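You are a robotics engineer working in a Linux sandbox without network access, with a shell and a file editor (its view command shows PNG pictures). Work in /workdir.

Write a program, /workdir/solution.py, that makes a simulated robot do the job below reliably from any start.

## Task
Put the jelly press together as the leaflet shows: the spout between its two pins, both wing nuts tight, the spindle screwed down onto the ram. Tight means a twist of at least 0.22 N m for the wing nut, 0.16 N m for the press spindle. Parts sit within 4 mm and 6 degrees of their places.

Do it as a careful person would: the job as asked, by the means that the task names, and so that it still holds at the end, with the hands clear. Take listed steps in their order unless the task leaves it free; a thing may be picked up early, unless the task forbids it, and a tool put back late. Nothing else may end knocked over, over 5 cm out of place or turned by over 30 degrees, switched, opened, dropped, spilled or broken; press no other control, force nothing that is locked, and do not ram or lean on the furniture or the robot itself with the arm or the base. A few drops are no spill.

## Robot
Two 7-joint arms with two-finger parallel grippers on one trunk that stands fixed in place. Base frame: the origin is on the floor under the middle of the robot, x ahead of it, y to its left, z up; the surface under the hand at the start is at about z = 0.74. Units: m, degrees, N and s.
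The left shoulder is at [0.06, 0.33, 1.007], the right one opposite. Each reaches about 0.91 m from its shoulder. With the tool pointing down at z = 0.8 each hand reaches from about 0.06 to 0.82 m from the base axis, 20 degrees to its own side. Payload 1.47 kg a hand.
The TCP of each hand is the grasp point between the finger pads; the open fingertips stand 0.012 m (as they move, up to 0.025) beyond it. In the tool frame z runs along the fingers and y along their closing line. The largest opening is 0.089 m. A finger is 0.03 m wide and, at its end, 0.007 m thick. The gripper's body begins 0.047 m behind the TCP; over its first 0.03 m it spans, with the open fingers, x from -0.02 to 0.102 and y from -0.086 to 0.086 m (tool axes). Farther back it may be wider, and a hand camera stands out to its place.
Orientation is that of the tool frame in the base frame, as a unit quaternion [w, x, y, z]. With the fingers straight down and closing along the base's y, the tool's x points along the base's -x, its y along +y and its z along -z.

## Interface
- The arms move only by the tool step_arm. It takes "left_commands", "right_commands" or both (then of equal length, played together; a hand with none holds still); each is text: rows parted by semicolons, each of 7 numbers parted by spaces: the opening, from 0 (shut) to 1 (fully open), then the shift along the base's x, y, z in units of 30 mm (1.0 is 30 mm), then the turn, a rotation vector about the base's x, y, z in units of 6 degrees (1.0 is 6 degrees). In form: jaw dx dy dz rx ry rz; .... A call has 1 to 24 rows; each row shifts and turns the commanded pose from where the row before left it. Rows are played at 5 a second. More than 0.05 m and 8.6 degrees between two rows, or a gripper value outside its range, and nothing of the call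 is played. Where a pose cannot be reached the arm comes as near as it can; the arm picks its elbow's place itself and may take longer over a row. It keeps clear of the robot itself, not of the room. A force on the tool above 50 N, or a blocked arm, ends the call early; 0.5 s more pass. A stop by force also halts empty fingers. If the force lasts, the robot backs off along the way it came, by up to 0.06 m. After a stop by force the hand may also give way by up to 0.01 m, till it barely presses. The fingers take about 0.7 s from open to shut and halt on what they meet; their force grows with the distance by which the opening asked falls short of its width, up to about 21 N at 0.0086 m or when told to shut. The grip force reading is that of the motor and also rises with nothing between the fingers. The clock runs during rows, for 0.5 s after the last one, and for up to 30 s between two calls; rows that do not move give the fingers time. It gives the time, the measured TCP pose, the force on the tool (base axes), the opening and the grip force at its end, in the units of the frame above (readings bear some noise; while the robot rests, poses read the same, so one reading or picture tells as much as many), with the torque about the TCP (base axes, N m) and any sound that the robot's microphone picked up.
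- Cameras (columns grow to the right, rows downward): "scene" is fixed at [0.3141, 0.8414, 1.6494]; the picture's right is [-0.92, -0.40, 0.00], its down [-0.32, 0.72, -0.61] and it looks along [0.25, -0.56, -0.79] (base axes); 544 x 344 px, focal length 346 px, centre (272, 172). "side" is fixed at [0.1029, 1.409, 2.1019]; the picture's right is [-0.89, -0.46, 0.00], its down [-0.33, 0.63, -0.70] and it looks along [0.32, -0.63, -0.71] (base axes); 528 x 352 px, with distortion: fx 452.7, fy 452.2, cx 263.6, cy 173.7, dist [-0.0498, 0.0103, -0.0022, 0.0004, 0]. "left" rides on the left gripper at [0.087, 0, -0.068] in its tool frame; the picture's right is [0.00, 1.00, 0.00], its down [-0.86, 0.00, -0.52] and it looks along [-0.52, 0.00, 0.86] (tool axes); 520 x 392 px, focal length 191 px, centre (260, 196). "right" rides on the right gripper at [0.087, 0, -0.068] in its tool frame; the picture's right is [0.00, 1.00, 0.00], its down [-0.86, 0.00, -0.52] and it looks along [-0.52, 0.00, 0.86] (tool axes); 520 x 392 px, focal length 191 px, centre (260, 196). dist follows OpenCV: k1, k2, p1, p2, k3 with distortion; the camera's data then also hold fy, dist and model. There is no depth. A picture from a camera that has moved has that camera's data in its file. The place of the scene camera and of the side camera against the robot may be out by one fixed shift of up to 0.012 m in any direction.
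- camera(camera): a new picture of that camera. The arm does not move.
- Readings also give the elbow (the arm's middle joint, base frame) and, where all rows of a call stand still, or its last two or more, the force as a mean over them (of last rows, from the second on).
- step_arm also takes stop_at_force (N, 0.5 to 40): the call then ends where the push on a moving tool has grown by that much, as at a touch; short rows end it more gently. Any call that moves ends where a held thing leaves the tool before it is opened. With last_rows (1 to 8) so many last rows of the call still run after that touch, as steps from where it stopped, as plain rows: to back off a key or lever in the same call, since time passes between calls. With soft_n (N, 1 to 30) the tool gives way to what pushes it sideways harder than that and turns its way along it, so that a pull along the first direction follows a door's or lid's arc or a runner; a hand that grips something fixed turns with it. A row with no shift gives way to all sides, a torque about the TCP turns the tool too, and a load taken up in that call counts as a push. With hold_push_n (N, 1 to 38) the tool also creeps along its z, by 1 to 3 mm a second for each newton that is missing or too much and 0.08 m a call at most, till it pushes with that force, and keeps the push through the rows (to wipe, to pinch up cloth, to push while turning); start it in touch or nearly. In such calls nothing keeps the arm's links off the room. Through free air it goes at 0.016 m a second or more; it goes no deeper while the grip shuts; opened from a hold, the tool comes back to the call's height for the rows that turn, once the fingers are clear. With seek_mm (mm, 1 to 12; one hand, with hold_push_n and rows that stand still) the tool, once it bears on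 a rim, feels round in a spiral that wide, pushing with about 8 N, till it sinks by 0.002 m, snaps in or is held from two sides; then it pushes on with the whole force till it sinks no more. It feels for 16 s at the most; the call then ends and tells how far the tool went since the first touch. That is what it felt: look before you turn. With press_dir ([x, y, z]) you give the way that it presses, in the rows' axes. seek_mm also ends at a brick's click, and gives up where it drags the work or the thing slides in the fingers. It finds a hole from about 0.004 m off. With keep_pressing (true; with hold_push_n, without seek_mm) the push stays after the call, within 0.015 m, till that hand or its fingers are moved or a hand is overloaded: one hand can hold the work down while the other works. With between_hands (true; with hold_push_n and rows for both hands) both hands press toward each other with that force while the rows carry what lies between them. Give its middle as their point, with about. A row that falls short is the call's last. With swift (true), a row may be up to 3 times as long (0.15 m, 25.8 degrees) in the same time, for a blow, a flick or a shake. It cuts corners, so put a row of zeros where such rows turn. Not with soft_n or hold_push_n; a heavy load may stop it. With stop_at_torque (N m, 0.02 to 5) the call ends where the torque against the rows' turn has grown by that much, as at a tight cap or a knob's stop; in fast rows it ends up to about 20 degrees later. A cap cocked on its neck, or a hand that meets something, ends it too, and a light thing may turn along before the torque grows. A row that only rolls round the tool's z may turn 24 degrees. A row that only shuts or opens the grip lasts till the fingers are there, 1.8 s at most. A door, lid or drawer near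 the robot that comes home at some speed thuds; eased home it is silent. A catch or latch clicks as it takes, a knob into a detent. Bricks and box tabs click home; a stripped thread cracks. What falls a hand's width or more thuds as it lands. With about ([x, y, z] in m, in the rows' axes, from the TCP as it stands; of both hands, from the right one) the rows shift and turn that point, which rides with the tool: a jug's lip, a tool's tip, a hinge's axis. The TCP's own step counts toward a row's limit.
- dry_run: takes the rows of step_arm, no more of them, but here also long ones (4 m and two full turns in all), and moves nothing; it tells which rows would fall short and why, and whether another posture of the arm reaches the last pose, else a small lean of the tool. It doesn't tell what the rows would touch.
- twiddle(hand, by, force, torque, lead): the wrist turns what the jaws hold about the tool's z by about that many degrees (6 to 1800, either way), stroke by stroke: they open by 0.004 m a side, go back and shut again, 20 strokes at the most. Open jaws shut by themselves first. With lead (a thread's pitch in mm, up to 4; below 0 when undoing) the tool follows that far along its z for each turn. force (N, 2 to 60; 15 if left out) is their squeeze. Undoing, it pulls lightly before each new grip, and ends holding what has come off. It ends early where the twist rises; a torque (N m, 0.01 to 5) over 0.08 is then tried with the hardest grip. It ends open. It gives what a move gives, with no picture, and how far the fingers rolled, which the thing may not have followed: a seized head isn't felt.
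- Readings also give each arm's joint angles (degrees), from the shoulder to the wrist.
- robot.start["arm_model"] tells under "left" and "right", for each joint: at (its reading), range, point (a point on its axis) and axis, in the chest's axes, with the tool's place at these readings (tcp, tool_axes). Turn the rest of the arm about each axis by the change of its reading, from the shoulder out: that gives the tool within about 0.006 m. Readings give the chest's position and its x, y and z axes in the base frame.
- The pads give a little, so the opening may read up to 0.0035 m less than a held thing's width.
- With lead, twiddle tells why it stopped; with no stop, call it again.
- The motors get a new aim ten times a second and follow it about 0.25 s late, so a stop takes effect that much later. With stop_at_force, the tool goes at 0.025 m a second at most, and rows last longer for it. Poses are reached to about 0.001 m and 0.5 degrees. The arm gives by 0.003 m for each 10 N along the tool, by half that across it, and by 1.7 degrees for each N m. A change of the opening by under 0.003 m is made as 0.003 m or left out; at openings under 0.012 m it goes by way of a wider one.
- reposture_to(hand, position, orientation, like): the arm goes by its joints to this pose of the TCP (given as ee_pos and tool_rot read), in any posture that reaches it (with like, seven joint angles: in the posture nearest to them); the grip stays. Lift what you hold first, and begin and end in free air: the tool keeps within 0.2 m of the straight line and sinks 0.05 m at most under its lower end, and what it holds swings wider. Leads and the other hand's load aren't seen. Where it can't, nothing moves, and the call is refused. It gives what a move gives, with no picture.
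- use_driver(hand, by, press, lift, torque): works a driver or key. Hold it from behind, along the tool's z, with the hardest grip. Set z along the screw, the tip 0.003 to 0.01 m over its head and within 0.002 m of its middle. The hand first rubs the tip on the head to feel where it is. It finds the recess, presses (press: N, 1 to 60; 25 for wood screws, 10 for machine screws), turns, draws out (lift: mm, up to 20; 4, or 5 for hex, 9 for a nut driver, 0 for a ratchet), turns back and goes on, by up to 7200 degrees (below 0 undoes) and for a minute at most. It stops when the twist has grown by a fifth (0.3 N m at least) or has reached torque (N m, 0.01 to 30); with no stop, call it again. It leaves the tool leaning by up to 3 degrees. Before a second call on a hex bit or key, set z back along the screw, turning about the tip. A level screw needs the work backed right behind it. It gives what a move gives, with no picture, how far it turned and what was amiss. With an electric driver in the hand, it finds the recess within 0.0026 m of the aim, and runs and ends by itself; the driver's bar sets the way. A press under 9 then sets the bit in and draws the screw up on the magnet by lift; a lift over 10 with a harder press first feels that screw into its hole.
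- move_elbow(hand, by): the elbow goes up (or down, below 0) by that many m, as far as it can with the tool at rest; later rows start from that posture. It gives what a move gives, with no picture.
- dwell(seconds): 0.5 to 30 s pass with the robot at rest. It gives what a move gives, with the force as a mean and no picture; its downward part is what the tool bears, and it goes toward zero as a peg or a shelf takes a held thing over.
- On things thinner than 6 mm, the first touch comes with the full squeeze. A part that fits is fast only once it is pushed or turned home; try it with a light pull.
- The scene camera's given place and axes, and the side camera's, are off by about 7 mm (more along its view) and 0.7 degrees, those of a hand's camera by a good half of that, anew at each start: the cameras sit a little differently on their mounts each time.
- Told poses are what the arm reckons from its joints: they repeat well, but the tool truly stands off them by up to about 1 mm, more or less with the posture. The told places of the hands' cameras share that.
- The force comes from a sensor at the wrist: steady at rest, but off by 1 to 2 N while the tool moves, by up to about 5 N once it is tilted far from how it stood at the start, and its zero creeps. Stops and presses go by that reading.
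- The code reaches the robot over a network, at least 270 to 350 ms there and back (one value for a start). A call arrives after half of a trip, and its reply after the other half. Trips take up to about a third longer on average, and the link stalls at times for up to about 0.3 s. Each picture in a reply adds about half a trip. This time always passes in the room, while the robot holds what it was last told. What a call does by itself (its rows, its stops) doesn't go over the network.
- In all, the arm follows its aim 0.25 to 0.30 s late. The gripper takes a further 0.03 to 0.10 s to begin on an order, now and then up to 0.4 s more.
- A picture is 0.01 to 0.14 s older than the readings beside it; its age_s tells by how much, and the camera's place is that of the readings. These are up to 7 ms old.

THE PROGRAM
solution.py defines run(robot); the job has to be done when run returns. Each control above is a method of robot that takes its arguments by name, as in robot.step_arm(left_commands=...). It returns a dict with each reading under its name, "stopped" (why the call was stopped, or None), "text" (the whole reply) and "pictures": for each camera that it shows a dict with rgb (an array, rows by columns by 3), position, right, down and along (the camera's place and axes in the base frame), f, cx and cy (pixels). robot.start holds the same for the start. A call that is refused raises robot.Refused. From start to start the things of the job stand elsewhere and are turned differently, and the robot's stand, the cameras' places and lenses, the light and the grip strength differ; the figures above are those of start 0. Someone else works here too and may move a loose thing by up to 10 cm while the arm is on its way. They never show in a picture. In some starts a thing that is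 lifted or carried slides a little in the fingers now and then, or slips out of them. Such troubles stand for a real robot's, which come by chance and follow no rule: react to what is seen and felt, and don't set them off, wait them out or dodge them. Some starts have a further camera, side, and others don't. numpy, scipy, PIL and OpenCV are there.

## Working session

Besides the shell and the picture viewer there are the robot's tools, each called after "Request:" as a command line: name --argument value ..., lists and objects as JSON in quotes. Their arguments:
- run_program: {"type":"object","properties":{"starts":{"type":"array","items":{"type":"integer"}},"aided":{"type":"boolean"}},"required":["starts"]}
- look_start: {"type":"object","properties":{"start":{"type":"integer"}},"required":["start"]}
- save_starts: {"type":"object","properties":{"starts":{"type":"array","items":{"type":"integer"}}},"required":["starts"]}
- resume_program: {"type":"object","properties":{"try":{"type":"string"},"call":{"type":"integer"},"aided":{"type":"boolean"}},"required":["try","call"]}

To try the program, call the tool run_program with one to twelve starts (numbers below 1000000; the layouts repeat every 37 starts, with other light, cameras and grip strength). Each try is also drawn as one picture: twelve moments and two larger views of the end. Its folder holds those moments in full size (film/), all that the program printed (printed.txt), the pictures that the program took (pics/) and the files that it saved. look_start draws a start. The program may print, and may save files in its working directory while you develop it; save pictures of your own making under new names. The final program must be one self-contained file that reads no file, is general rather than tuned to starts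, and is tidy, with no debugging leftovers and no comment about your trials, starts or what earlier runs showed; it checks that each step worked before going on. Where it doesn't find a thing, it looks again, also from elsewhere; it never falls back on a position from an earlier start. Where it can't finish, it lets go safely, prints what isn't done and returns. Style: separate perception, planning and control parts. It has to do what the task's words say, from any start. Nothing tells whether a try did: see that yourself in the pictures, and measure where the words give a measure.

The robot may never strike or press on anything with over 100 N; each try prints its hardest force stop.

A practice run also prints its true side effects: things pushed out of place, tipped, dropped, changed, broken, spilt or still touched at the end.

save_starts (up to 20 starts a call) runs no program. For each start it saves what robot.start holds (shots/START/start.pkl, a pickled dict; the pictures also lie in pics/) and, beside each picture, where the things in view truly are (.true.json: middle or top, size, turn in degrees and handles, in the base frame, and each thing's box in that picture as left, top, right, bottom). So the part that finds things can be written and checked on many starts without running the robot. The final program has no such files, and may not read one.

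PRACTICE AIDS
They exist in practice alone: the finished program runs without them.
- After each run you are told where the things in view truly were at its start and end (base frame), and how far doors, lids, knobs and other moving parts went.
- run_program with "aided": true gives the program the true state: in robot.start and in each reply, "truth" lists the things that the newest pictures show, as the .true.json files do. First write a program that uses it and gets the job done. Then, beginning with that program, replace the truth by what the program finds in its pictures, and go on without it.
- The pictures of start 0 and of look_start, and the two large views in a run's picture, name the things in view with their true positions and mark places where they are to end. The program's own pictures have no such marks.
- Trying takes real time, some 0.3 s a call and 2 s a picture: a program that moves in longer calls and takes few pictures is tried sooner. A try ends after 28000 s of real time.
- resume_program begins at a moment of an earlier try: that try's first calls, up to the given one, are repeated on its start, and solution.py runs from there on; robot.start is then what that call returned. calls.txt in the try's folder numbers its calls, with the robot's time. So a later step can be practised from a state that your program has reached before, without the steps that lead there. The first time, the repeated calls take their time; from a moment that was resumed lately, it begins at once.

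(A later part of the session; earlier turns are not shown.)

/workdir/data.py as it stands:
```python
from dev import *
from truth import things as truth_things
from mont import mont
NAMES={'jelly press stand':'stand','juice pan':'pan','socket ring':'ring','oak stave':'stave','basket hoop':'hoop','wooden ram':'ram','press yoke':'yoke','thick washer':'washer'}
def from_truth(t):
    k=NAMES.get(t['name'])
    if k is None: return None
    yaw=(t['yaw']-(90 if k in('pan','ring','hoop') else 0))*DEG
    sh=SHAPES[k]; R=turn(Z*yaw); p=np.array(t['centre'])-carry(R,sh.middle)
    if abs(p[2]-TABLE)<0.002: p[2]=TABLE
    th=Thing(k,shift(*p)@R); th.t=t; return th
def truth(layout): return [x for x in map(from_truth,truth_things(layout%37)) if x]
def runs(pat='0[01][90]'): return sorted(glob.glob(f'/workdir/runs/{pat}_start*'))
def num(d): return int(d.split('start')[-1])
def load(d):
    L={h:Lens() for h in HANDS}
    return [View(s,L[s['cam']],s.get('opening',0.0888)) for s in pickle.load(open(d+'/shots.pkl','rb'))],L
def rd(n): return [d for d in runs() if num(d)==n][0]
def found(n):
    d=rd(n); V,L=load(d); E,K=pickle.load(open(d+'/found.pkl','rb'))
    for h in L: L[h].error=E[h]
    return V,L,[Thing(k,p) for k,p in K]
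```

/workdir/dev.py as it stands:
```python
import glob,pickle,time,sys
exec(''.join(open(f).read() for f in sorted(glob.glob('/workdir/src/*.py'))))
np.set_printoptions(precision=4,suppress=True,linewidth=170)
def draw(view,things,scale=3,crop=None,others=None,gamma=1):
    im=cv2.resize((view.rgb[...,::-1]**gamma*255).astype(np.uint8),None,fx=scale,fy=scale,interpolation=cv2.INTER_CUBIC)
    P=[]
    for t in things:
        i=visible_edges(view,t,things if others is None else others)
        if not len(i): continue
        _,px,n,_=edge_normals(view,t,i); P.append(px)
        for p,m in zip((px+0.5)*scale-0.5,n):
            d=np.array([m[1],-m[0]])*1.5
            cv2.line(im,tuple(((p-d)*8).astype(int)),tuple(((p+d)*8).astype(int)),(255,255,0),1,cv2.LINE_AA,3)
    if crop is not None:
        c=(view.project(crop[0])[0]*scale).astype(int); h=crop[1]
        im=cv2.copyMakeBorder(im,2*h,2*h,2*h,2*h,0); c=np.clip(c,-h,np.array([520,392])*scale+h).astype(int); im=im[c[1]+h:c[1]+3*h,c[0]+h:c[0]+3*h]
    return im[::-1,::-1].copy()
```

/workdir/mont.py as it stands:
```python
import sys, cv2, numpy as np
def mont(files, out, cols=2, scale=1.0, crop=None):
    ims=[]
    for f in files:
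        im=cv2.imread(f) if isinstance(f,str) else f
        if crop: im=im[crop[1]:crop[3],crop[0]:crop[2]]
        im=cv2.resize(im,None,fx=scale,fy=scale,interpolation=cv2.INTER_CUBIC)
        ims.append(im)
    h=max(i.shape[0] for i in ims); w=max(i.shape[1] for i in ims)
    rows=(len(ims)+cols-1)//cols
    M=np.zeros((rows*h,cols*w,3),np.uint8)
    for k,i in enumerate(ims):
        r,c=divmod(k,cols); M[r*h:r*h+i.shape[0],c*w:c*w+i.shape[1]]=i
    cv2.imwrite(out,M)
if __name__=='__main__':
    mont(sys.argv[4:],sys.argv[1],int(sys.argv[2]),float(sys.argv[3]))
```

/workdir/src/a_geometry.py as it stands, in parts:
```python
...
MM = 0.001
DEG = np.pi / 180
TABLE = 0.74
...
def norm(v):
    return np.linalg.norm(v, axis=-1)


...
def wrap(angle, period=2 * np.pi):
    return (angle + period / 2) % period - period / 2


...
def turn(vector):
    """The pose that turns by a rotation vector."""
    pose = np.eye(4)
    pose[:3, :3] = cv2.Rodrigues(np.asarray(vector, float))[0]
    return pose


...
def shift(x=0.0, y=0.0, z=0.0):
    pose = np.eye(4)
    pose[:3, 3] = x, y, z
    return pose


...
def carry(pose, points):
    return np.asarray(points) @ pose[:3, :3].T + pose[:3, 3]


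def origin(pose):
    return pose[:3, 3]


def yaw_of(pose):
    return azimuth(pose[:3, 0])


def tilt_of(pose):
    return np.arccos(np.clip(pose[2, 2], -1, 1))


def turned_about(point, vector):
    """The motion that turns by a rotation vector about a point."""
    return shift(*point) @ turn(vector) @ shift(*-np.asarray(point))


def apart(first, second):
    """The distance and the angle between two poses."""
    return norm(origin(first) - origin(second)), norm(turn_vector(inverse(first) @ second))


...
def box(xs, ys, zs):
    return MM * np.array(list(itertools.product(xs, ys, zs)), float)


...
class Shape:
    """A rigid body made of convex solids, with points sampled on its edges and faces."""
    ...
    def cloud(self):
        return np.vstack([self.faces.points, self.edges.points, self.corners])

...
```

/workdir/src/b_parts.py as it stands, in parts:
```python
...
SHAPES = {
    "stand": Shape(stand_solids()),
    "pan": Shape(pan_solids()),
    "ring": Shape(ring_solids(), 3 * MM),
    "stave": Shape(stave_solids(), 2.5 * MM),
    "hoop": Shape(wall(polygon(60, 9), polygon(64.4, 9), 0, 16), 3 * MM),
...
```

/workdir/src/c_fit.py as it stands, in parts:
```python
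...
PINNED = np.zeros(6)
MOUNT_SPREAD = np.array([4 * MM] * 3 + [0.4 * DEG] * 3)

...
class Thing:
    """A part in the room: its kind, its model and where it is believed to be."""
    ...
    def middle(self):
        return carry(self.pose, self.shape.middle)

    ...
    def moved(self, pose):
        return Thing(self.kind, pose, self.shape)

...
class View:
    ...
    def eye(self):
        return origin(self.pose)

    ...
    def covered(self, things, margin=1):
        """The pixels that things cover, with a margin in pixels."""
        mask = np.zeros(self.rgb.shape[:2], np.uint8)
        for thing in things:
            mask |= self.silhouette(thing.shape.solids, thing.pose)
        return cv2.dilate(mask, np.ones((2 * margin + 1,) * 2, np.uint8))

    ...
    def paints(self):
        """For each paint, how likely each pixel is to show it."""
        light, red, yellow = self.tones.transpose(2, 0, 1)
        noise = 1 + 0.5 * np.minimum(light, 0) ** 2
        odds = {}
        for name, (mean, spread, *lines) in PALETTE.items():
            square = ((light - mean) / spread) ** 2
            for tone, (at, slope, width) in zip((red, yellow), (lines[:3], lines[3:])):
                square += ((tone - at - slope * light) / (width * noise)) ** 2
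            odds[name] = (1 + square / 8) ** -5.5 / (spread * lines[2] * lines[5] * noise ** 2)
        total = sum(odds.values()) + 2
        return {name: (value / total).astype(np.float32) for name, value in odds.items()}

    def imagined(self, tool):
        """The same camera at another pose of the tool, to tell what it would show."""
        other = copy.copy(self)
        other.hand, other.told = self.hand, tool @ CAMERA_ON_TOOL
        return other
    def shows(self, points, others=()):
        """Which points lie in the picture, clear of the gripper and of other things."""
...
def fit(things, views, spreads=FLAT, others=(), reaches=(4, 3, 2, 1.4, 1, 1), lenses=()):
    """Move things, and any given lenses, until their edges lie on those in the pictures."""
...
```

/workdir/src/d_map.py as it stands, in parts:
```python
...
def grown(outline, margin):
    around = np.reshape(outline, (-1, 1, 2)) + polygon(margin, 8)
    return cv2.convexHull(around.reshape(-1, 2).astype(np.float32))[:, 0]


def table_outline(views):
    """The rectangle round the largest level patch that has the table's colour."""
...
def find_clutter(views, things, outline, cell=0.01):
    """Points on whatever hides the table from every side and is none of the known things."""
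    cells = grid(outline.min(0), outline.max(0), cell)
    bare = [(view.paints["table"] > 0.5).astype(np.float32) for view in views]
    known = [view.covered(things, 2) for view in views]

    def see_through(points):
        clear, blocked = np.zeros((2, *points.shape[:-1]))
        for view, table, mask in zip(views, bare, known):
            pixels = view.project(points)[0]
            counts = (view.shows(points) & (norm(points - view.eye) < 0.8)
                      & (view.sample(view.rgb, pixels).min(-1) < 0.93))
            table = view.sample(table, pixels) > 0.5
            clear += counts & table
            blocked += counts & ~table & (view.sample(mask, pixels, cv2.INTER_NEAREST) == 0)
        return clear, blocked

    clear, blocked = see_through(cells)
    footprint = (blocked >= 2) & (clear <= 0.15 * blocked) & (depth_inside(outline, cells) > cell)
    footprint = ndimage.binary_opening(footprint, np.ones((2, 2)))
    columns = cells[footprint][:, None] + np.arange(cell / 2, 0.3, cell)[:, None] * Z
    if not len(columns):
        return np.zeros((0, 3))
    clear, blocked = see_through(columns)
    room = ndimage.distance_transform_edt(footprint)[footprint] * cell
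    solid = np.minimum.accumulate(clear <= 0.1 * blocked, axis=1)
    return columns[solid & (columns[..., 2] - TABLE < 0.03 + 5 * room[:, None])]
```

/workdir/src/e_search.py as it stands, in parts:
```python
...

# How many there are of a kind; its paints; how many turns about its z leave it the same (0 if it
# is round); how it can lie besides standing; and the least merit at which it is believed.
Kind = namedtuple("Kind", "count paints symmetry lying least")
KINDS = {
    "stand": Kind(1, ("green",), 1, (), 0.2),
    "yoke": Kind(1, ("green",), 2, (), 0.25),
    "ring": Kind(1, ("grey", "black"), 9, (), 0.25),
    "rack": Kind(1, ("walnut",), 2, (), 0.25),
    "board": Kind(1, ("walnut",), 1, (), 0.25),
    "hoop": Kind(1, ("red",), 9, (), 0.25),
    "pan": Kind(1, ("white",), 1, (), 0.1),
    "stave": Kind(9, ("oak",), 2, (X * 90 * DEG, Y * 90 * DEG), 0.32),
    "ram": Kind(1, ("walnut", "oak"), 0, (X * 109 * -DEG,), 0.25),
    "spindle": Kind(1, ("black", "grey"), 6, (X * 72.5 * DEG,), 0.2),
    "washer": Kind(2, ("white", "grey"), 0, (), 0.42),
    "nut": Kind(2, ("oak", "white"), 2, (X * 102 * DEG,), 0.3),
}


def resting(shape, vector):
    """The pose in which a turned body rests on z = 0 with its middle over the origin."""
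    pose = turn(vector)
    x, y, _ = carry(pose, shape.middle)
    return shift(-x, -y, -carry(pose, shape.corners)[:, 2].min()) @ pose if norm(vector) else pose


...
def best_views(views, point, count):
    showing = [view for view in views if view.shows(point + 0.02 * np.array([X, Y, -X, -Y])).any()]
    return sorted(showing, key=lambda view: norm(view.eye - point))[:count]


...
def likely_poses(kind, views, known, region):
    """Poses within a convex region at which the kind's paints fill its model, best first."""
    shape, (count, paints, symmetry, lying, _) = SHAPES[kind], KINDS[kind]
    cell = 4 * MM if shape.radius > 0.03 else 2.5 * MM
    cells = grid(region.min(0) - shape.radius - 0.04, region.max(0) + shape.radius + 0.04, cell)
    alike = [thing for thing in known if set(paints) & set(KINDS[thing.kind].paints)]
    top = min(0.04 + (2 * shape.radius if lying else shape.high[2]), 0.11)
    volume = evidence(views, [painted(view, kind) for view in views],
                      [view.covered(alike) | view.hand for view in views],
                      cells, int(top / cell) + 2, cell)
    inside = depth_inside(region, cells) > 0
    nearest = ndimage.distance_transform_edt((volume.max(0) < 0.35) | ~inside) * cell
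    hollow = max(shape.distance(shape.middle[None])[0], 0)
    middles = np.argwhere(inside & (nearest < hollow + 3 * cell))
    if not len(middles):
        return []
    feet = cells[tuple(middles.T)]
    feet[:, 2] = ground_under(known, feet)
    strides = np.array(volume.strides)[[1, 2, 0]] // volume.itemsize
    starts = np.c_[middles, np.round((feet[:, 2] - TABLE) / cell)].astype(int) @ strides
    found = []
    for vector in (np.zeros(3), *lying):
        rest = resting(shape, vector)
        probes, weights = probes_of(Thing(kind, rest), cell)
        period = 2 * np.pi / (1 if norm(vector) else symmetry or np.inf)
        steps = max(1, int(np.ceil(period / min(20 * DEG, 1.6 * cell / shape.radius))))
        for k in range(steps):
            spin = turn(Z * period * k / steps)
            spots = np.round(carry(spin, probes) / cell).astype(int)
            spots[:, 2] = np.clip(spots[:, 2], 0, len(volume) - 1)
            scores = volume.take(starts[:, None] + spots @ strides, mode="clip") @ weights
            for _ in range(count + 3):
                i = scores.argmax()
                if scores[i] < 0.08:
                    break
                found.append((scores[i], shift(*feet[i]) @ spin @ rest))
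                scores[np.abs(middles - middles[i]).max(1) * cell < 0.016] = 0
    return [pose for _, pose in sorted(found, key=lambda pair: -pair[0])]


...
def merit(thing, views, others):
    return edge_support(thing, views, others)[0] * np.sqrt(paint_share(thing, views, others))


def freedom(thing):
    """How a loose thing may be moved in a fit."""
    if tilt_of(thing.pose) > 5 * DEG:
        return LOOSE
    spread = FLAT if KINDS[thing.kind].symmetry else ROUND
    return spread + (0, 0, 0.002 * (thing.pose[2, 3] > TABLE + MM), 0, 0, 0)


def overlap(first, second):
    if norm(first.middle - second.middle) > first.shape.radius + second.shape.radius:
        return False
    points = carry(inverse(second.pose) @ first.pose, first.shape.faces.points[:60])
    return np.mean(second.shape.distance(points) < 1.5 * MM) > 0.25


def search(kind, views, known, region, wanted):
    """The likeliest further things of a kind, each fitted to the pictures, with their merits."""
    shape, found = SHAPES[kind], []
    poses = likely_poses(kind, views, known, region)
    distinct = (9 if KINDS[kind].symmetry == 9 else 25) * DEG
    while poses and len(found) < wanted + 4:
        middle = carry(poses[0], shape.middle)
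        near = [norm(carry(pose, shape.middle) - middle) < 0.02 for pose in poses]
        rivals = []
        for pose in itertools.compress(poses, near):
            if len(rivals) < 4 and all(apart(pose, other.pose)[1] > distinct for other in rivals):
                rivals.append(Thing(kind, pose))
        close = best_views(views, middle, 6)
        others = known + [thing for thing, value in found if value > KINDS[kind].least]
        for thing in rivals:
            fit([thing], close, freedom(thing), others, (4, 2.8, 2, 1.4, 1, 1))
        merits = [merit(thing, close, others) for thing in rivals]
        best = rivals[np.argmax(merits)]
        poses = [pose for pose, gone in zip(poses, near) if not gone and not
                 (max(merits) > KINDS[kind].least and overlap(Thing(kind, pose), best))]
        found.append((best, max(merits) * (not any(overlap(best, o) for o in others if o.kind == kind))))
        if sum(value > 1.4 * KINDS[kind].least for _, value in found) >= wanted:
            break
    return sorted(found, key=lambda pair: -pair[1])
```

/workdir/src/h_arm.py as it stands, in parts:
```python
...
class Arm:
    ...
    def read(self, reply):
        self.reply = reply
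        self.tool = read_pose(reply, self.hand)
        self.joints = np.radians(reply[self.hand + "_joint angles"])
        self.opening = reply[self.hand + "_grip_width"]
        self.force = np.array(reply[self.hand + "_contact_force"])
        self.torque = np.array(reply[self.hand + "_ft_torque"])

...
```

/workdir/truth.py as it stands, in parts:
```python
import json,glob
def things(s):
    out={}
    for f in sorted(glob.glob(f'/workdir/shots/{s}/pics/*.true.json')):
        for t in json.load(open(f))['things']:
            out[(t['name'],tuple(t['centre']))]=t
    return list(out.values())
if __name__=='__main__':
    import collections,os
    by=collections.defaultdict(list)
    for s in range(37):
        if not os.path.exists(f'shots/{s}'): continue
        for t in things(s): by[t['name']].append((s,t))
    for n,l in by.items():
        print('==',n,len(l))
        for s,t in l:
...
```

View /workdir/v/a.png

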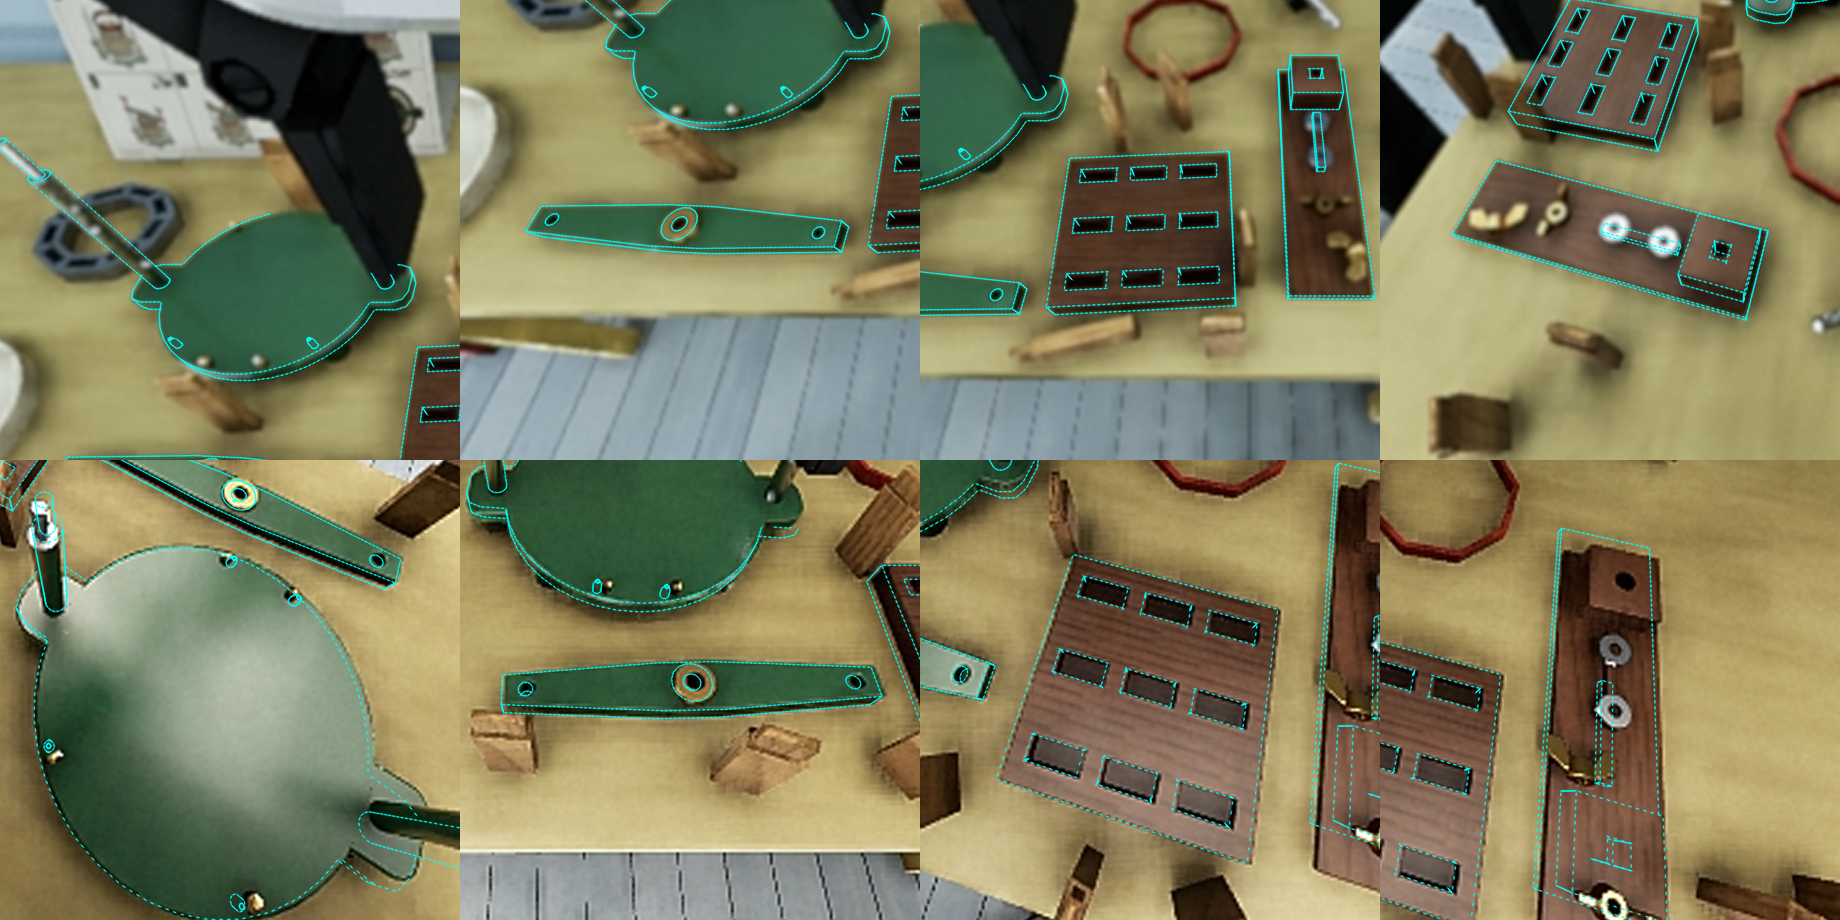

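```bash
cd /workdir && export OMP_NUM_THREADS=1 OPENBLAS_NUM_THREADS=1 && python - <<'E'
p='src/c_fit.py'; s=open(p).read()
s=s.replace("MOUNT_SPREAD = np.array([4 * MM] * 3 + [0.4 * DEG] * 3)","MOUNT_SPREAD = np.array([3 * MM, 3 * MM, 6 * MM] + [0.4 * DEG] * 3)")
s=s.replace('''        """For each paint, how likely each pixel is to show it."""''','''        """For each paint, how likely each pixel is to show it; a speck is unlike its surround."""''')
s=s.replace('''        total = sum(odds.values()) + 2
        return {name: (value / total).astype(np.float32) for name, value in odds.items()}
''','''        total = sum(odds.values()) + 2
        paints = {name: (value / total).astype(np.float32) for name, value in odds.items()}
        surround = cv2.medianBlur((self.rgb * 255).astype(np.uint8), 41) / np.float32(255)
        contrast = np.log((cv2.GaussianBlur(self.rgb, (3, 3), 0.6) + 0.1) / (surround + 0.1))
        paints["speck"] = 1 - np.exp(-np.sum(contrast ** 2, -1) / np.float32(0.12))
        return paints
''')
open(p,'w').write(s)
p='src/d_map.py'; s=open(p).read()
s=s.replace('"""Points on whatever hides the table from every side and is none of the known things."""','"""Convex things round whatever hides the table from every side and is no known thing."""')
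old=s[s.index('    columns = cells[footprint][:, None]'):]
new='''    labels, count = ndimage.label(footprint, np.ones((3, 3)))
    room = ndimage.distance_transform_edt(footprint) * cell
    clutter = []
    for patch in (labels == k + 1 for k in range(count)):
        heights = np.arange(0, min(0.3, 6 * room[patch].max()), cell)
        columns = cells[patch][:, None] + heights[:, None] * Z
        clear, blocked = see_through(columns)
        solid = columns[np.minimum.accumulate((clear <= 0.15 * blocked), axis=1)]
        corners = (solid[:, None] + box((-6, 6), (-6, 6), (0, 10))).reshape(-1, 3)
        shape = Shape([corners[ConvexHull(corners).vertices]], 6 * MM)
        clutter.append(Thing("clutter", np.eye(4), shape))
    return clutter
'''
s=s.replace(old,new); open(p,'w').write(s)
p='src/e_search.py'; s=open(p).read()
s=s.replace('Kind(2, ("oak", "white"), 2,','Kind(2, ("speck",), 2,')
s=s.replace('''    alike = [thing for thing in known if set(paints) & set(KINDS[thing.kind].paints)]
''','''    masked = [thing for thing in known if thing.kind not in SUPPORTS or "walnut" in paints]
''').replace("view.covered(alike)","view.covered(masked)")
s=s.replace('''

def resting(''','''SUPPORTS = ("rack", "board")


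def resting(''')
s+='''

def polish(thing, views, others):
    """Refit a thing from several turns about the vertical, and keep the best fit."""
    symmetry = KINDS[thing.kind].symmetry
    step = min(0.012 / norm(thing.shape.corners[:, :2]).max(), 20 * DEG)
    angles = step * np.array([0, 1, -1, 2, -2]) if symmetry else [0]
    views, others = best_views(views, thing.middle, 6), [o for o in others if o is not thing]
    for angles in [angles] + [(0, np.pi)] * (symmetry == 1):
        rivals = [thing.moved(turned_about(thing.middle, Z * a) @ thing.pose) for a in angles]
        for rival in rivals:
            fit([rival], views, freedom(rival), others, (3, 2, 1.4, 1, 1, 1))
        merits = [merit(rival, views, others) for rival in rivals]
        thing.pose = rivals[np.argmax(merits)].pose
    return max(merits)
'''
open(p,'w').write(s)
p='data.py'; s=open(p).read()
s=s.replace("if abs(p[2]-TABLE)<0.002: p[2]=TABLE","if abs(p[2]-TABLE)<0.002 or k=='stand': p[2]=TABLE")
open(p,'w').write(s)
E
cat > t7.py <<'E'
from data import *
for d in runs():
    if len(sys.argv)>1 and str(num(d)) not in sys.argv[1:]: continue
    V,L=load(d); o0=table_outline(V); o=grown(o0,0.02); T=truth(num(d)); K=[]; txt=[]; t00=time.time(); LL=list(L.values())
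    for kind in('stand','yoke','ring','rack','board','hoop','pan'): K+=[t for t,m in search(kind,V,K,o,1)[:1] if m>0.7*KINDS[kind].least]
    fit(K,V,lenses=LL,reaches=(5,4,3,3,2,2)); M=[polish(t,V,K) for t in K]
    fit(K,V,lenses=LL,reaches=(3,2,2,1.4,1.4,1)); e1=[l.error.copy() for l in LL]
    txt.append(' '.join('%s%.0f'%(t.kind[:2],m*100) for t,m in zip(K,M)))
    for kind in('stave','ram','spindle','washer','nut'):
        if kind=='washer':
            fit(K,V,[freedom(t) for t in K],lenses=LL,reaches=(2,1.4,1,1,1,1))
            C=find_clutter(V,K,o0); K+=[c for c in C if c.shape.high[2]>TABLE+0.045]
            txt.append(' '.join('C(%.2f,%.2f,%.0fx%.0fx%.0f)'%(*c.middle[:2],*(c.shape.high-c.shape.low)*100) for c in C))
        n=KINDS[kind].count
        R=search(kind,V,K,o,n); K+=[t for t,m in R[:n] if m>KINDS[kind].least]
        txt.append('%s %s|%s'%(kind[:3],' '.join('%.0f'%(m*100)+('L%.0f'%(tilt_of(t.pose)/DEG) if tilt_of(t.pose)>.1 else '') for t,m in R[:n]),'%.0f'%(R[n][1]*100) if len(R)>n else ''))
    E=[]
    for x in T:
        c=[t for t in K if t.kind==x.kind]
        if x.kind not in('stave','stand','yoke','ram') or not c: continue
        t=min(c,key=lambda t:norm(x.middle-t.middle)); sy=KINDS[t.kind].symmetry; e=(t.middle-x.middle)[:2]*1e3
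        a=wrap(yaw_of(t.pose)-yaw_of(x.pose),2*np.pi/sy)/DEG if sy and x.t['tilt']==0 else 0
        if norm(e)>2.2 or abs(a)>2.5: txt.append('!%s(%.0f,%.0f)'%(x.kind,norm(e),a))
        else: E.append(e)
    print(num(d),' '.join(txt),'err',np.mean(E,0).round(1),np.std(E,0).round(2),'lens',[(origin(l.error)*1e3).round(1).tolist() for l in LL],['%.1f'%(apart(l.error,e)[0]*1e3) for l,e in zip(LL,e1)],'%.0fs'%(time.time()-t00),flush=True)
    pickle.dump(({h:l.error for h,l in L.items()},[(t.kind,t.pose) for t in K if t.kind!='clutter']),open(d+'/found.pkl','wb'))
E
(python t7.py 111 125 113 114 117 119 123 > a.log &  python t7.py 126 134 137 142 143 145 147 > b.log; wait; cat a.log b.log)
```

```text
111 st64 yo46 ri72 ra67 bo55 ho60 pa63 sta 70 70 69 69 68 66 64 63 58| ram 67| spi 72| C(1.02,0.11,23x43x30) C(1.05,-0.31,13x18x27) was 80 76| nut 69L102 37|34 !yoke(8,1) err [ 0.  -0.5] [0.26 0.34] lens [[-4.0, 2.0, 3.2], [-5.0, 1.4, 9.5]] ['0.2', '0.2'] 45s
125 st53 yo59 ri53 ra64 bo50 ho43 pa39 sta 56 55 53 51 51 50 50 49 46| ram 54|11 spi 63| C(0.03,0.71,2x2x2) C(0.68,0.80,44x41x30) C(1.05,0.48,10x15x18) was 75 63| nut 27 27|27 !stave(3,-0) err [0.9 0.2] [0.58 0.58] lens [[-0.4, -0.4, -1.9], [-2.1, -2.1, -1.3]] ['0.1', '0.9'] 50s
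113 st53 yo42 ri44 ra47 bo38 ho42 pa42 sta 60 59 56 55 54 54 53 50 49| ram 42| spi 41L82|17 C(0.48,0.70,3x3x4) C(1.02,0.18,23x45x30) C(1.03,-0.20,7x10x22) was 72 29|26 nut 41L106 39L111|38 err [0.6 0.3] [0.25 0.66] lens [[4.5, -10.2, 2.6], [2.7, -1.6, 2.6]] ['1.1', '0.7'] 42s
114 st23 yo40 ri50 ra43 bo45 ho33 pa36 sta 58 56 56 54 52 52 51 50 47| ram 55| spi 20L69|19 C(0.37,0.53,2x3x3) C(0.68,0.20,5x5x5) C(0.69,0.29,3x4x5) C(0.90,0.18,22x46x30) C(0.95,-0.22,13x21x19) C(0.99,-0.33,4x5x12) was 78 69| nut 59 39|38 !stand(14,179) err [-0.6 -0.4] [0.43 0.44] lens [[-1.5, 5.0, -5.9], [-1.3, -1.7, 7.8]] ['2.4', '1.1'] 42s
117 st67 yo66 ri73 ra63 bo49 ho56 pa55 sta 62 61 59 53 52L90 52 50 46 43|13 ram 68| spi 31L76|24 C(0.40,0.62,3x3x3) C(0.95,0.33,22x42x30) C(1.00,-0.23,13x17x19) was 79 78| nut 36 35L98|32 err [-0.3 -0.3] [0.36 0.42] lens [[-1.9, -0.7, 4.1], [0.9, 3.1, -11.5]] ['0.1', '1.2'] 42s
119 st58 yo58 ri67 ra59 bo36 ho41 pa46 sta 68 66 63 63 62L90 61 61 57 47| ram 68| spi 31L76|14 C(0.42,0.41,3x3x3) C(0.95,0.18,22x43x30) C(1.00,-0.35,13x16x22) was 68 31|21 nut 51L101 40L90|40 err [-0.7 -0.5] [0.37 0.48] lens [[-1.6, 6.2, 5.6], [-1.9, -1.3, -1.8]] ['0.2', '0.5'] 39s
123 st55 yo53 ri63 ra57 bo47 ho49 pa51 sta 60 60 57 57 55 55 51 48 42|14 ram 49| spi 18L68|18 C(0.93,0.08,27x44x30) C(1.00,-0.39,13x17x19) was 74 66| nut 36L101 32L103|32 !ram(4,0) !yoke(10,-1) err [0.6 0.1] [0.57 0.69] lens [[0.7, -2.0, -5.4], [-1.3, 0.7, -5.2]] ['0.2', '0.2'] 39s
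126 st35 yo41 ri35 ra61 bo64 ho47 sta 65 64 62 62 55 52 51 42 41|16 ram 12|12 spi 43L81|15 C(0.40,0.36,5x12x12) C(0.40,0.53,5x7x9) C(0.44,0.59,2x2x6) C(0.50,0.59,2x2x6) C(0.61,0.53,9x10x13) C(0.59,0.43,2x3x4) C(0.69,0.60,9x10x19) C(0.76,0.65,2x2x2) C(0.90,0.08,24x43x30) C(0.94,-0.39,10x7x17) C(0.95,-0.31,9x7x9) was 82 78| nut 45L106 37L100|32 !stave(1,-5) err [-0.2  0. ] [0.36 0.35] lens [[-4.9, 2.6, -0.2], [-1.9, 5.0, -5.0]] ['0.3', '0.1'] 48s
134 st63 yo69 ri70 ra66 bo56 ho55 pa60 sta 68 68 68 67 67L90 62 59 58 57| ram 66| spi 45L77| C(1.00,0.08,21x42x30) C(1.05,-0.40,12x16x19) was 78 77| nut 67 39L106|36 err [ 0.5 -0.6] [0.57 0.5 ] lens [[-2.2, 2.2, -7.2], [-3.6, 3.0, 0.1]] ['0.3', '0.1'] 40s
137 yo46 ri48 ra56 bo51 ho45 pa26 sta 52 52 51 50 46L90 46 43 42 41|20 ram 46|10 spi 15L70|14 C(0.46,0.45,3x3x4) C(0.65,0.27,24x19x10) C(0.74,-0.17,2x2x6) C(0.95,0.15,22x42x30) C(0.99,-0.24,11x17x10) was 74 74| nut 28L96 26L95|23 !stave(2,-4) err [0.9 0.4] [0.31 0.78] lens [[-0.8, 2.8, -6.1], [-1.4, 0.1, -6.7]] ['0.1', '0.2'] 41s
142 st64 yo67 ri66 ra62 bo36 ho51 pa38 sta 69 68 67 63 63 61 61 61 60| ram 67| spi 25|20 C(0.71,-0.10,3x7x10) C(0.96,0.25,30x42x30) C(1.05,-0.18,13x17x25) C(1.06,-0.27,4x2x6) was 76 17|11 nut 65 38L102|38 err [ 0.2 -0.2] [0.35 0.26] lens [[2.8, 2.6, 2.2], [0.3, 1.8, -0.3]] ['0.1', '0.5'] 41s
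143 st69 yo71 ri74 ra67 bo58 ho64 pa56 sta 72 72 70 68 64 64 61 57 56L80|0 ram 65| spi 48L79|16 C(0.48,0.71,3x2x3) C(1.01,0.18,23x42x30) C(1.05,-0.25,14x16x19) was 77 25|25 nut 72 43|37 !ram(2,0) err [0.6 0.6] [0.4  0.24] lens [[-3.5, -2.3, -2.0], [-2.2, -0.9, 3.9]] ['0.1', '0.4'] 38s
145 st65 yo69 ri64 ra70 bo58 ho56 pa36 sta 67 67 67L88 66 66 63 63 62 58| ram 66| spi 43L83|14 C(0.94,0.22,24x42x30) C(0.99,-0.38,11x9x18) C(1.01,-0.34,11x12x18) C(1.02,0.02,2x2x6) was 78 78| nut 69 41L102|40 err [ 0.5 -0.6] [0.54 0.41] lens [[1.2, 0.5, -6.1], [0.8, -1.8, -2.4]] ['0.1', '0.2'] 37s
147 st62 yo44 ri72 ra61 bo37 ho47 pa55 sta 66 66 65L90 62 61 59 56 48 21L90|20 ram 61|14 spi 48L83|17 C(0.52,0.38,3x3x4) C(0.96,0.00,21x44x30) C(0.99,-0.38,14x20x30) C(1.05,-0.47,2x2x6) was 78 29|18 nut 39L95 38L108|38 !stave(51,-40) !yoke(12,-0) err [0.9 0.4] [0.31 0.45] lens [[-2.0, 1.0, -5.4], [3.4, -1.6, 7.5]] ['0.1', '1.1'] 40s
```

```bash
cd /workdir && export OMP_NUM_THREADS=1 OPENBLAS_NUM_THREADS=1 && cat > t12.py <<'E'
from data import *
ims=[]
for n in (113,119,142,143,147,114,123,137,117,111,125,145):
    V,L,K=found(n); t=[k for k in K if k.kind=='board'][0]
    v=min(V,key=lambda v:norm(v.eye-t.middle)+(1-v.shows(t.cloud[::20]).mean()))
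    ims.append(draw(v,[k for k in K if k.kind in('board','nut','washer','spindle')],2.6,(t.middle,230),others=K))
mont(ims,'v/a.png',4,1)
E
python t12.py
```

```text
(no output)
```

View /workdir/v/a.png

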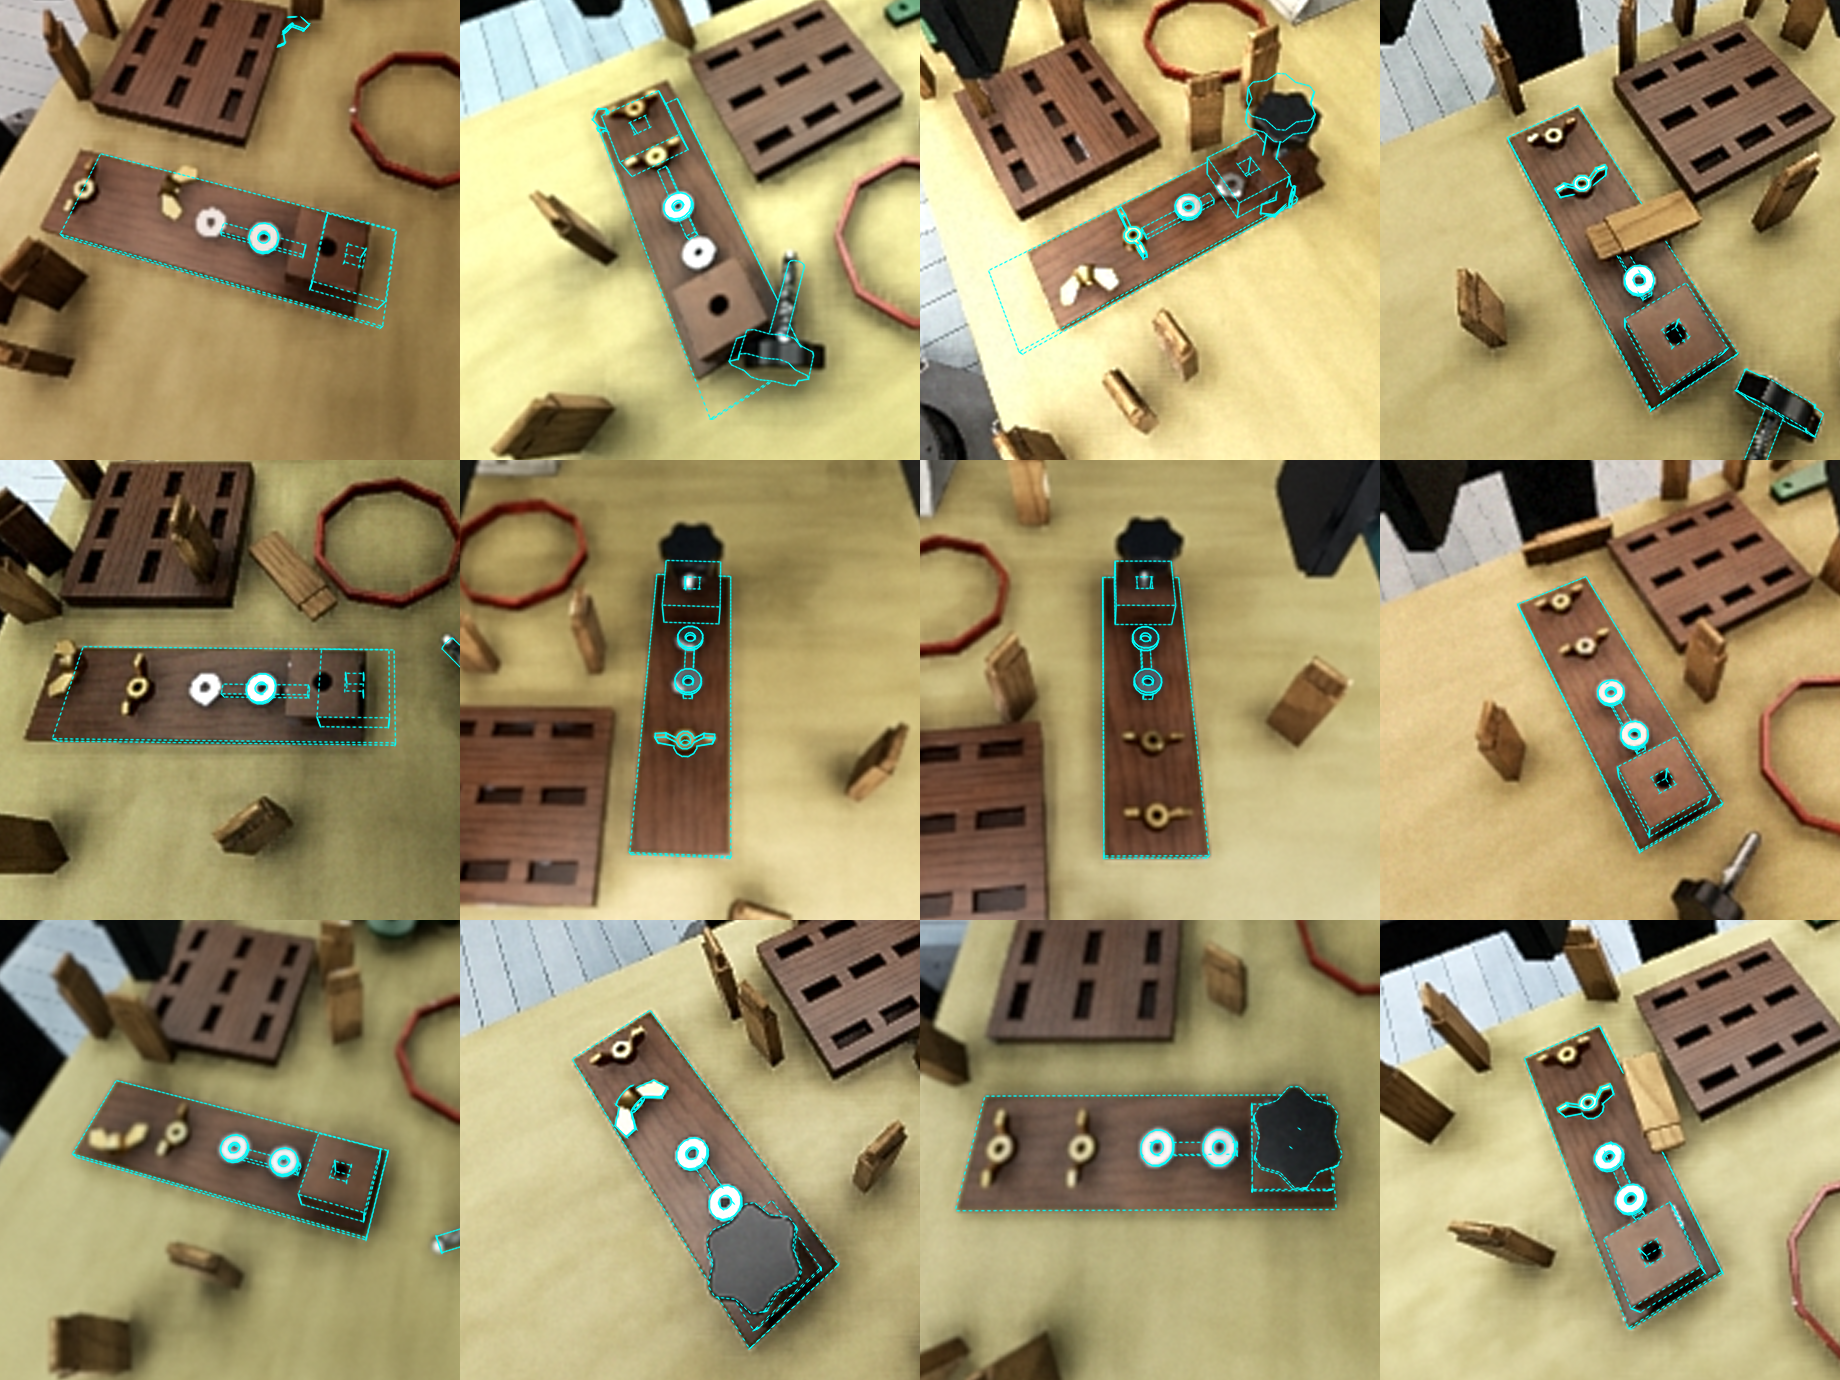

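```bash
cd /workdir && export OMP_NUM_THREADS=1 OPENBLAS_NUM_THREADS=1 && python - <<'E'
p='src/e_search.py'; s=open(p).read()
old=s[s.index('# How many there are'):s.index('def resting(')]
new='''# How many there are of a kind; its paints; how many turns about its z leave it the same (0 if it
# is round); the turns in which it rests on a flat top; the least merit at which it is believed.
Kind = namedtuple("Kind", "count paints symmetry rests least")
UPRIGHT = np.zeros(3)
KINDS = {
    "stand": Kind(1, ("green",), 1, (UPRIGHT,), 0.25),
    "yoke": Kind(1, ("green",), 2, (UPRIGHT,), 0.25),
    "ring": Kind(1, ("grey", "black"), 9, (UPRIGHT,), 0.25),
    "rack": Kind(1, ("walnut",), 2, (UPRIGHT,), 0.25),
    "board": Kind(1, ("walnut",), 1, (UPRIGHT,), 0.25),
    "hoop": Kind(1, ("red",), 9, (UPRIGHT,), 0.25),
    "pan": Kind(1, ("white",), 1, (UPRIGHT,), 0.17),
    "stave": Kind(9, ("oak",), 2, (UPRIGHT, X * 90 * DEG, Y * 90 * DEG), 0.32),
    "ram": Kind(1, ("walnut", "oak"), 0, (UPRIGHT, X * 111 * DEG), 0.25),
    "spindle": Kind(1, ("black", "grey"), 6, (X * 77 * DEG,), 0.25),
    "washer": Kind(2, ("white", "grey"), 0, (UPRIGHT,), 0.45),
    "nut": Kind(2, ("speck",), 2, (UPRIGHT, X * 102 * DEG), 0.47),
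}
SUPPORTS = ("rack", "board")
SPINDLE_SEAT = shift(95 * MM, 0, 11 * MM)     # in the frame of the board


'''
s=s.replace(old,new)
s=s.replace("shape, (count, paints, symmetry, lying, _) =","shape, (count, paints, symmetry, rests, _) =")
s=s.replace("top = min(0.04 + (2 * shape.radius if lying else shape.high[2]), 0.11)","top = min(0.04 + 2 * shape.radius, 0.11) if len(rests) > 1 or kind in ('spindle','stand') else 0.04 + shape.high[2]")
s=s.replace("for vector in (np.zeros(3), *lying):","for vector in rests:")
s=s.replace("for _ in range(count + 3):","for _ in range(count + 6):")
old=s[s.index('def search('):]
new='''def polish(thing, views, others):
    """Refit a thing from nearby poses for as long as that helps; tell its merit."""
    symmetry, extent = KINDS[thing.kind].symmetry, norm(thing.shape.corners[:, :2]).max()
    slide, swing = min(0.012, extent / 4), min(0.012 / extent, 15 * DEG)
    moves = [shift(*way * slide) for way in (X, -X, Y, -Y)]
    if thing.shape.high[0] > 2 * thing.shape.high[1]:
        moves += [shift(2.2 * slide), shift(-2.2 * slide)]
    moves += [turn(Z * angle) for angle in (swing, -swing, np.pi)[:(0, 3, 2)[min(symmetry, 2)]]]
    views, others = best_views(views, thing.middle, 6), [o for o in others if o is not thing]
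    best, tried = -1, [np.eye(4)]
    for _ in range(4):
        rivals = [thing.moved(thing.pose @ move) for move in tried]
        for rival in rivals:
            fit([rival], views, freedom(rival), others, (2.8, 2, 1.4, 1, 1))
        merits = [merit(rival, views, others) for rival in rivals]
        if max(merits) < best + 0.01:
            break
        best, thing.pose, tried = max(merits), rivals[np.argmax(merits)].pose, moves
    return best


def search(kind, views, known, region, wanted):
    """The likeliest further things of a kind, each fitted to the pictures, with their merits."""
    shape, least, found = SHAPES[kind], KINDS[kind].least, []
    poses = [board.pose @ SPINDLE_SEAT @ turn(Z * k * 30 * DEG) for board in known for k in (0, 1)
             if (board.kind, kind) == ("board", "spindle")]
    poses += likely_poses(kind, views, known, region)
    distinct = (9 if KINDS[kind].symmetry == 9 else 25) * DEG
    while poses and len(found) < wanted + (10 if shape.radius < 0.03 else 4):
        middle = carry(poses[0], shape.middle)
        near = [norm(carry(pose, shape.middle) - middle) < 0.02 for pose in poses]
        rivals = []
        for pose in itertools.compress(poses, near):
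            if len(rivals) < 5 and all(apart(pose, other.pose)[1] > distinct for other in rivals):
                rivals.append(Thing(kind, pose))
        close = best_views(views, middle, 6)
        others = known + [thing for thing, value in found if value > least]
        for thing in rivals:
            fit([thing], close, freedom(thing), others, (4, 2.8, 2, 1.4, 1, 1))
        merits = [merit(thing, close, others) for thing in rivals]
        best, value = rivals[np.argmax(merits)], max(merits)
        if 0.5 * least < value < 0.55:
            value = polish(best, close, others)
        poses = [pose for pose, gone in zip(poses, near)
                 if not gone and not (value > least and overlap(Thing(kind, pose), best))]
        if not any(overlap(best, other) for other in others if other.kind not in SUPPORTS):
            found.append((best, value))
        if sum(value > least + 0.1 for _, value in found) >= wanted:
            break
    return sorted(found, key=lambda pair: -pair[1])
'''
s=s.replace(old,new); open(p,'w').write(s)
p='t7.py'; s=open(p).read()
s=s.replace("    txt.append(' '.join('%s%.0f'","""    for kind in('stand','yoke','ring','rack','board','hoop','pan'):
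        if kind not in[t.kind for t in K]:
            for t,m in search(kind,V,K,o,1)[:1]:
                if m>KINDS[kind].least: K.append(t); M.append(-m)
    txt.append(' '.join('%s%.0f'""")
s=s.replace("R=search(kind,V,K,o,n);","R=search(kind,V,K,o if kind not in('nut','washer') else grown([t for t in K if t.kind=='board'][0].cloud[:,:2],0.07),n);")
s=s.replace("txt.append(' '.join('C(%.2f,%.2f,%.0fx%.0fx%.0f)'%(*c.middle[:2],*(c.shape.high-c.shape.low)*100) for c in C))","txt.append('C%d'%len(C))")
s=s.replace(",'lens',[(origin(l.error)*1e3).round(1).tolist() for l in LL]","")
open(p,'w').write(s)
E
(python t7.py 111 125 113 114 117 119 123 > a.log &  python t7.py 126 134 137 142 143 145 147 > b.log; wait; cat a.log b.log)
```

```text
111 st64 yo67 ri72 ra67 bo55 ho60 pa63 sta 70 70 69 69 68 66 64 63 58| ram 67| spi 72| C2 was 80 77| nut 69L102 67L95| err [-0.  -0.4] [0.28 0.33] ['0.2', '0.2'] 45s
125 st53 yo59 ri53 ra64 bo50 ho43 pa39 sta 56 55 53 51 51 50 50 49 47| ram 54|12 spi 63| C3 was 75 63| nut 60L94 59L80|46 !stave(3,-0) err [0.9 0.2] [0.58 0.58] ['0.1', '0.9'] 56s
113 st55 yo47 ri49 ra48 bo53 ho43 pa42 sta 62 59 58 58 57 55 55 53 48| ram 53| spi 54L89|2 C3 was 73 72| nut 70L69 60L102|50 err [0.4 0.3] [0.38 0.59] ['2.1', '0.7'] 49s
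114 st47 yo44 ri52 ra49 bo46 ho34 pa37 sta 63 59 59 57 57 56 54 54 47| ram 61| spi 62| C4 was 78 74| nut 77L79 58|17 err [-0.7 -0.5] [0.45 0.42] ['0.6', '0.2'] 46s
117 st67 yo66 ri73 ra63 bo49 ho57 pa54 sta 62 61 59 53 52L90 52 50 47 43| ram 68|15 spi 50L89|2 C3 was 79 78| nut 64L87 56L86|53 err [-0.3 -0.3] [0.35 0.41] ['0.1', '1.2'] 53s
119 st65 yo66 ri72 ra61 bo53 ho45 pa62 sta 68 66 63 63 62L90 61 61 59 57| ram 68| spi 53L91|8 C2 was 71 69| nut 62L97 60|51 err [-0.7 -0.5] [0.38 0.49] ['0.1', '0.5'] 53s
123 st55 yo67 ri63 ra57 bo47 ho49 pa51 sta 60 60 57 57 55 55 51 48 43| ram 49| spi 63| C2 was 73 68| nut 66L99 59| !ram(4,0) err [0.5 0.2] [0.54 0.77] ['0.2', '0.1'] 44s
126 st34 yo41 ri35 ra61 bo64 ho47 sta 65 64 62 62 55 53 51 49 41|17 ram 12|11 spi 59L90|3 C11 was 82 78| nut 67 61L93|56 err [-0.2  0.1] [0.36 0.35] ['0.4', '0.1'] 61s
134 st64 yo69 ri70 ra66 bo56 ho55 pa60 sta 68 68 68 67 67L90 62 59 58 57| ram 66| spi 64L89|2 C2 was 78 77| nut 67 63L103| err [ 0.5 -0.6] [0.57 0.5 ] ['0.3', '0.1'] 42s
137 yo46 ri49 ra57 bo52 ho46 pa28 sta 52 52 51 50 46L90 46 43 42 41|20 ram 46|11 spi 15L76|13 C6 was 74 74| nut 64L64 60L88|54 !stave(2,-4) err [0.9 0.4] [0.31 0.74] ['0.1', '0.2'] 74s
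142 st67 yo70 ri69 ra65 bo51 ho53 pa39 sta 69 68 67 63 63 61 61 60 60| ram 67| spi 69| C3 was 76 70| nut 65 61L92| err [ 0.2 -0.2] [0.35 0.26] ['0.1', '0.4'] 40s
143 st70 yo71 ri74 ra67 bo58 ho64 pa56 sta 72 72 70 68 64 64 61 57 56L80| ram 65| spi 62L90|3 C3 was 77 22|20 nut 72 64L95|50 !ram(2,0) err [0.6 0.6] [0.4  0.24] ['0.1', '0.4'] 38s
145 st65 yo69 ri64 ra70 bo58 ho56 pa42 sta 67 67 66L88 66 66 63 63 62 58| ram 66| spi 62L90|3 C4 was 78 78| nut 69 63| err [ 0.5 -0.6] [0.54 0.41] ['0.1', '0.2'] 39s
147 st63 yo70 ri74 ra64 bo55 ho49 pa55 sta 66 65 63 62L91 62 59 57 48 33L81|22 ram 61|15 spi 60L89|5 C4 was 79 78| nut 87L66 70|47 !stave(51,-40) err [0.9 0.4] [0.32 0.47] ['0.1', '1.1'] 52s
```

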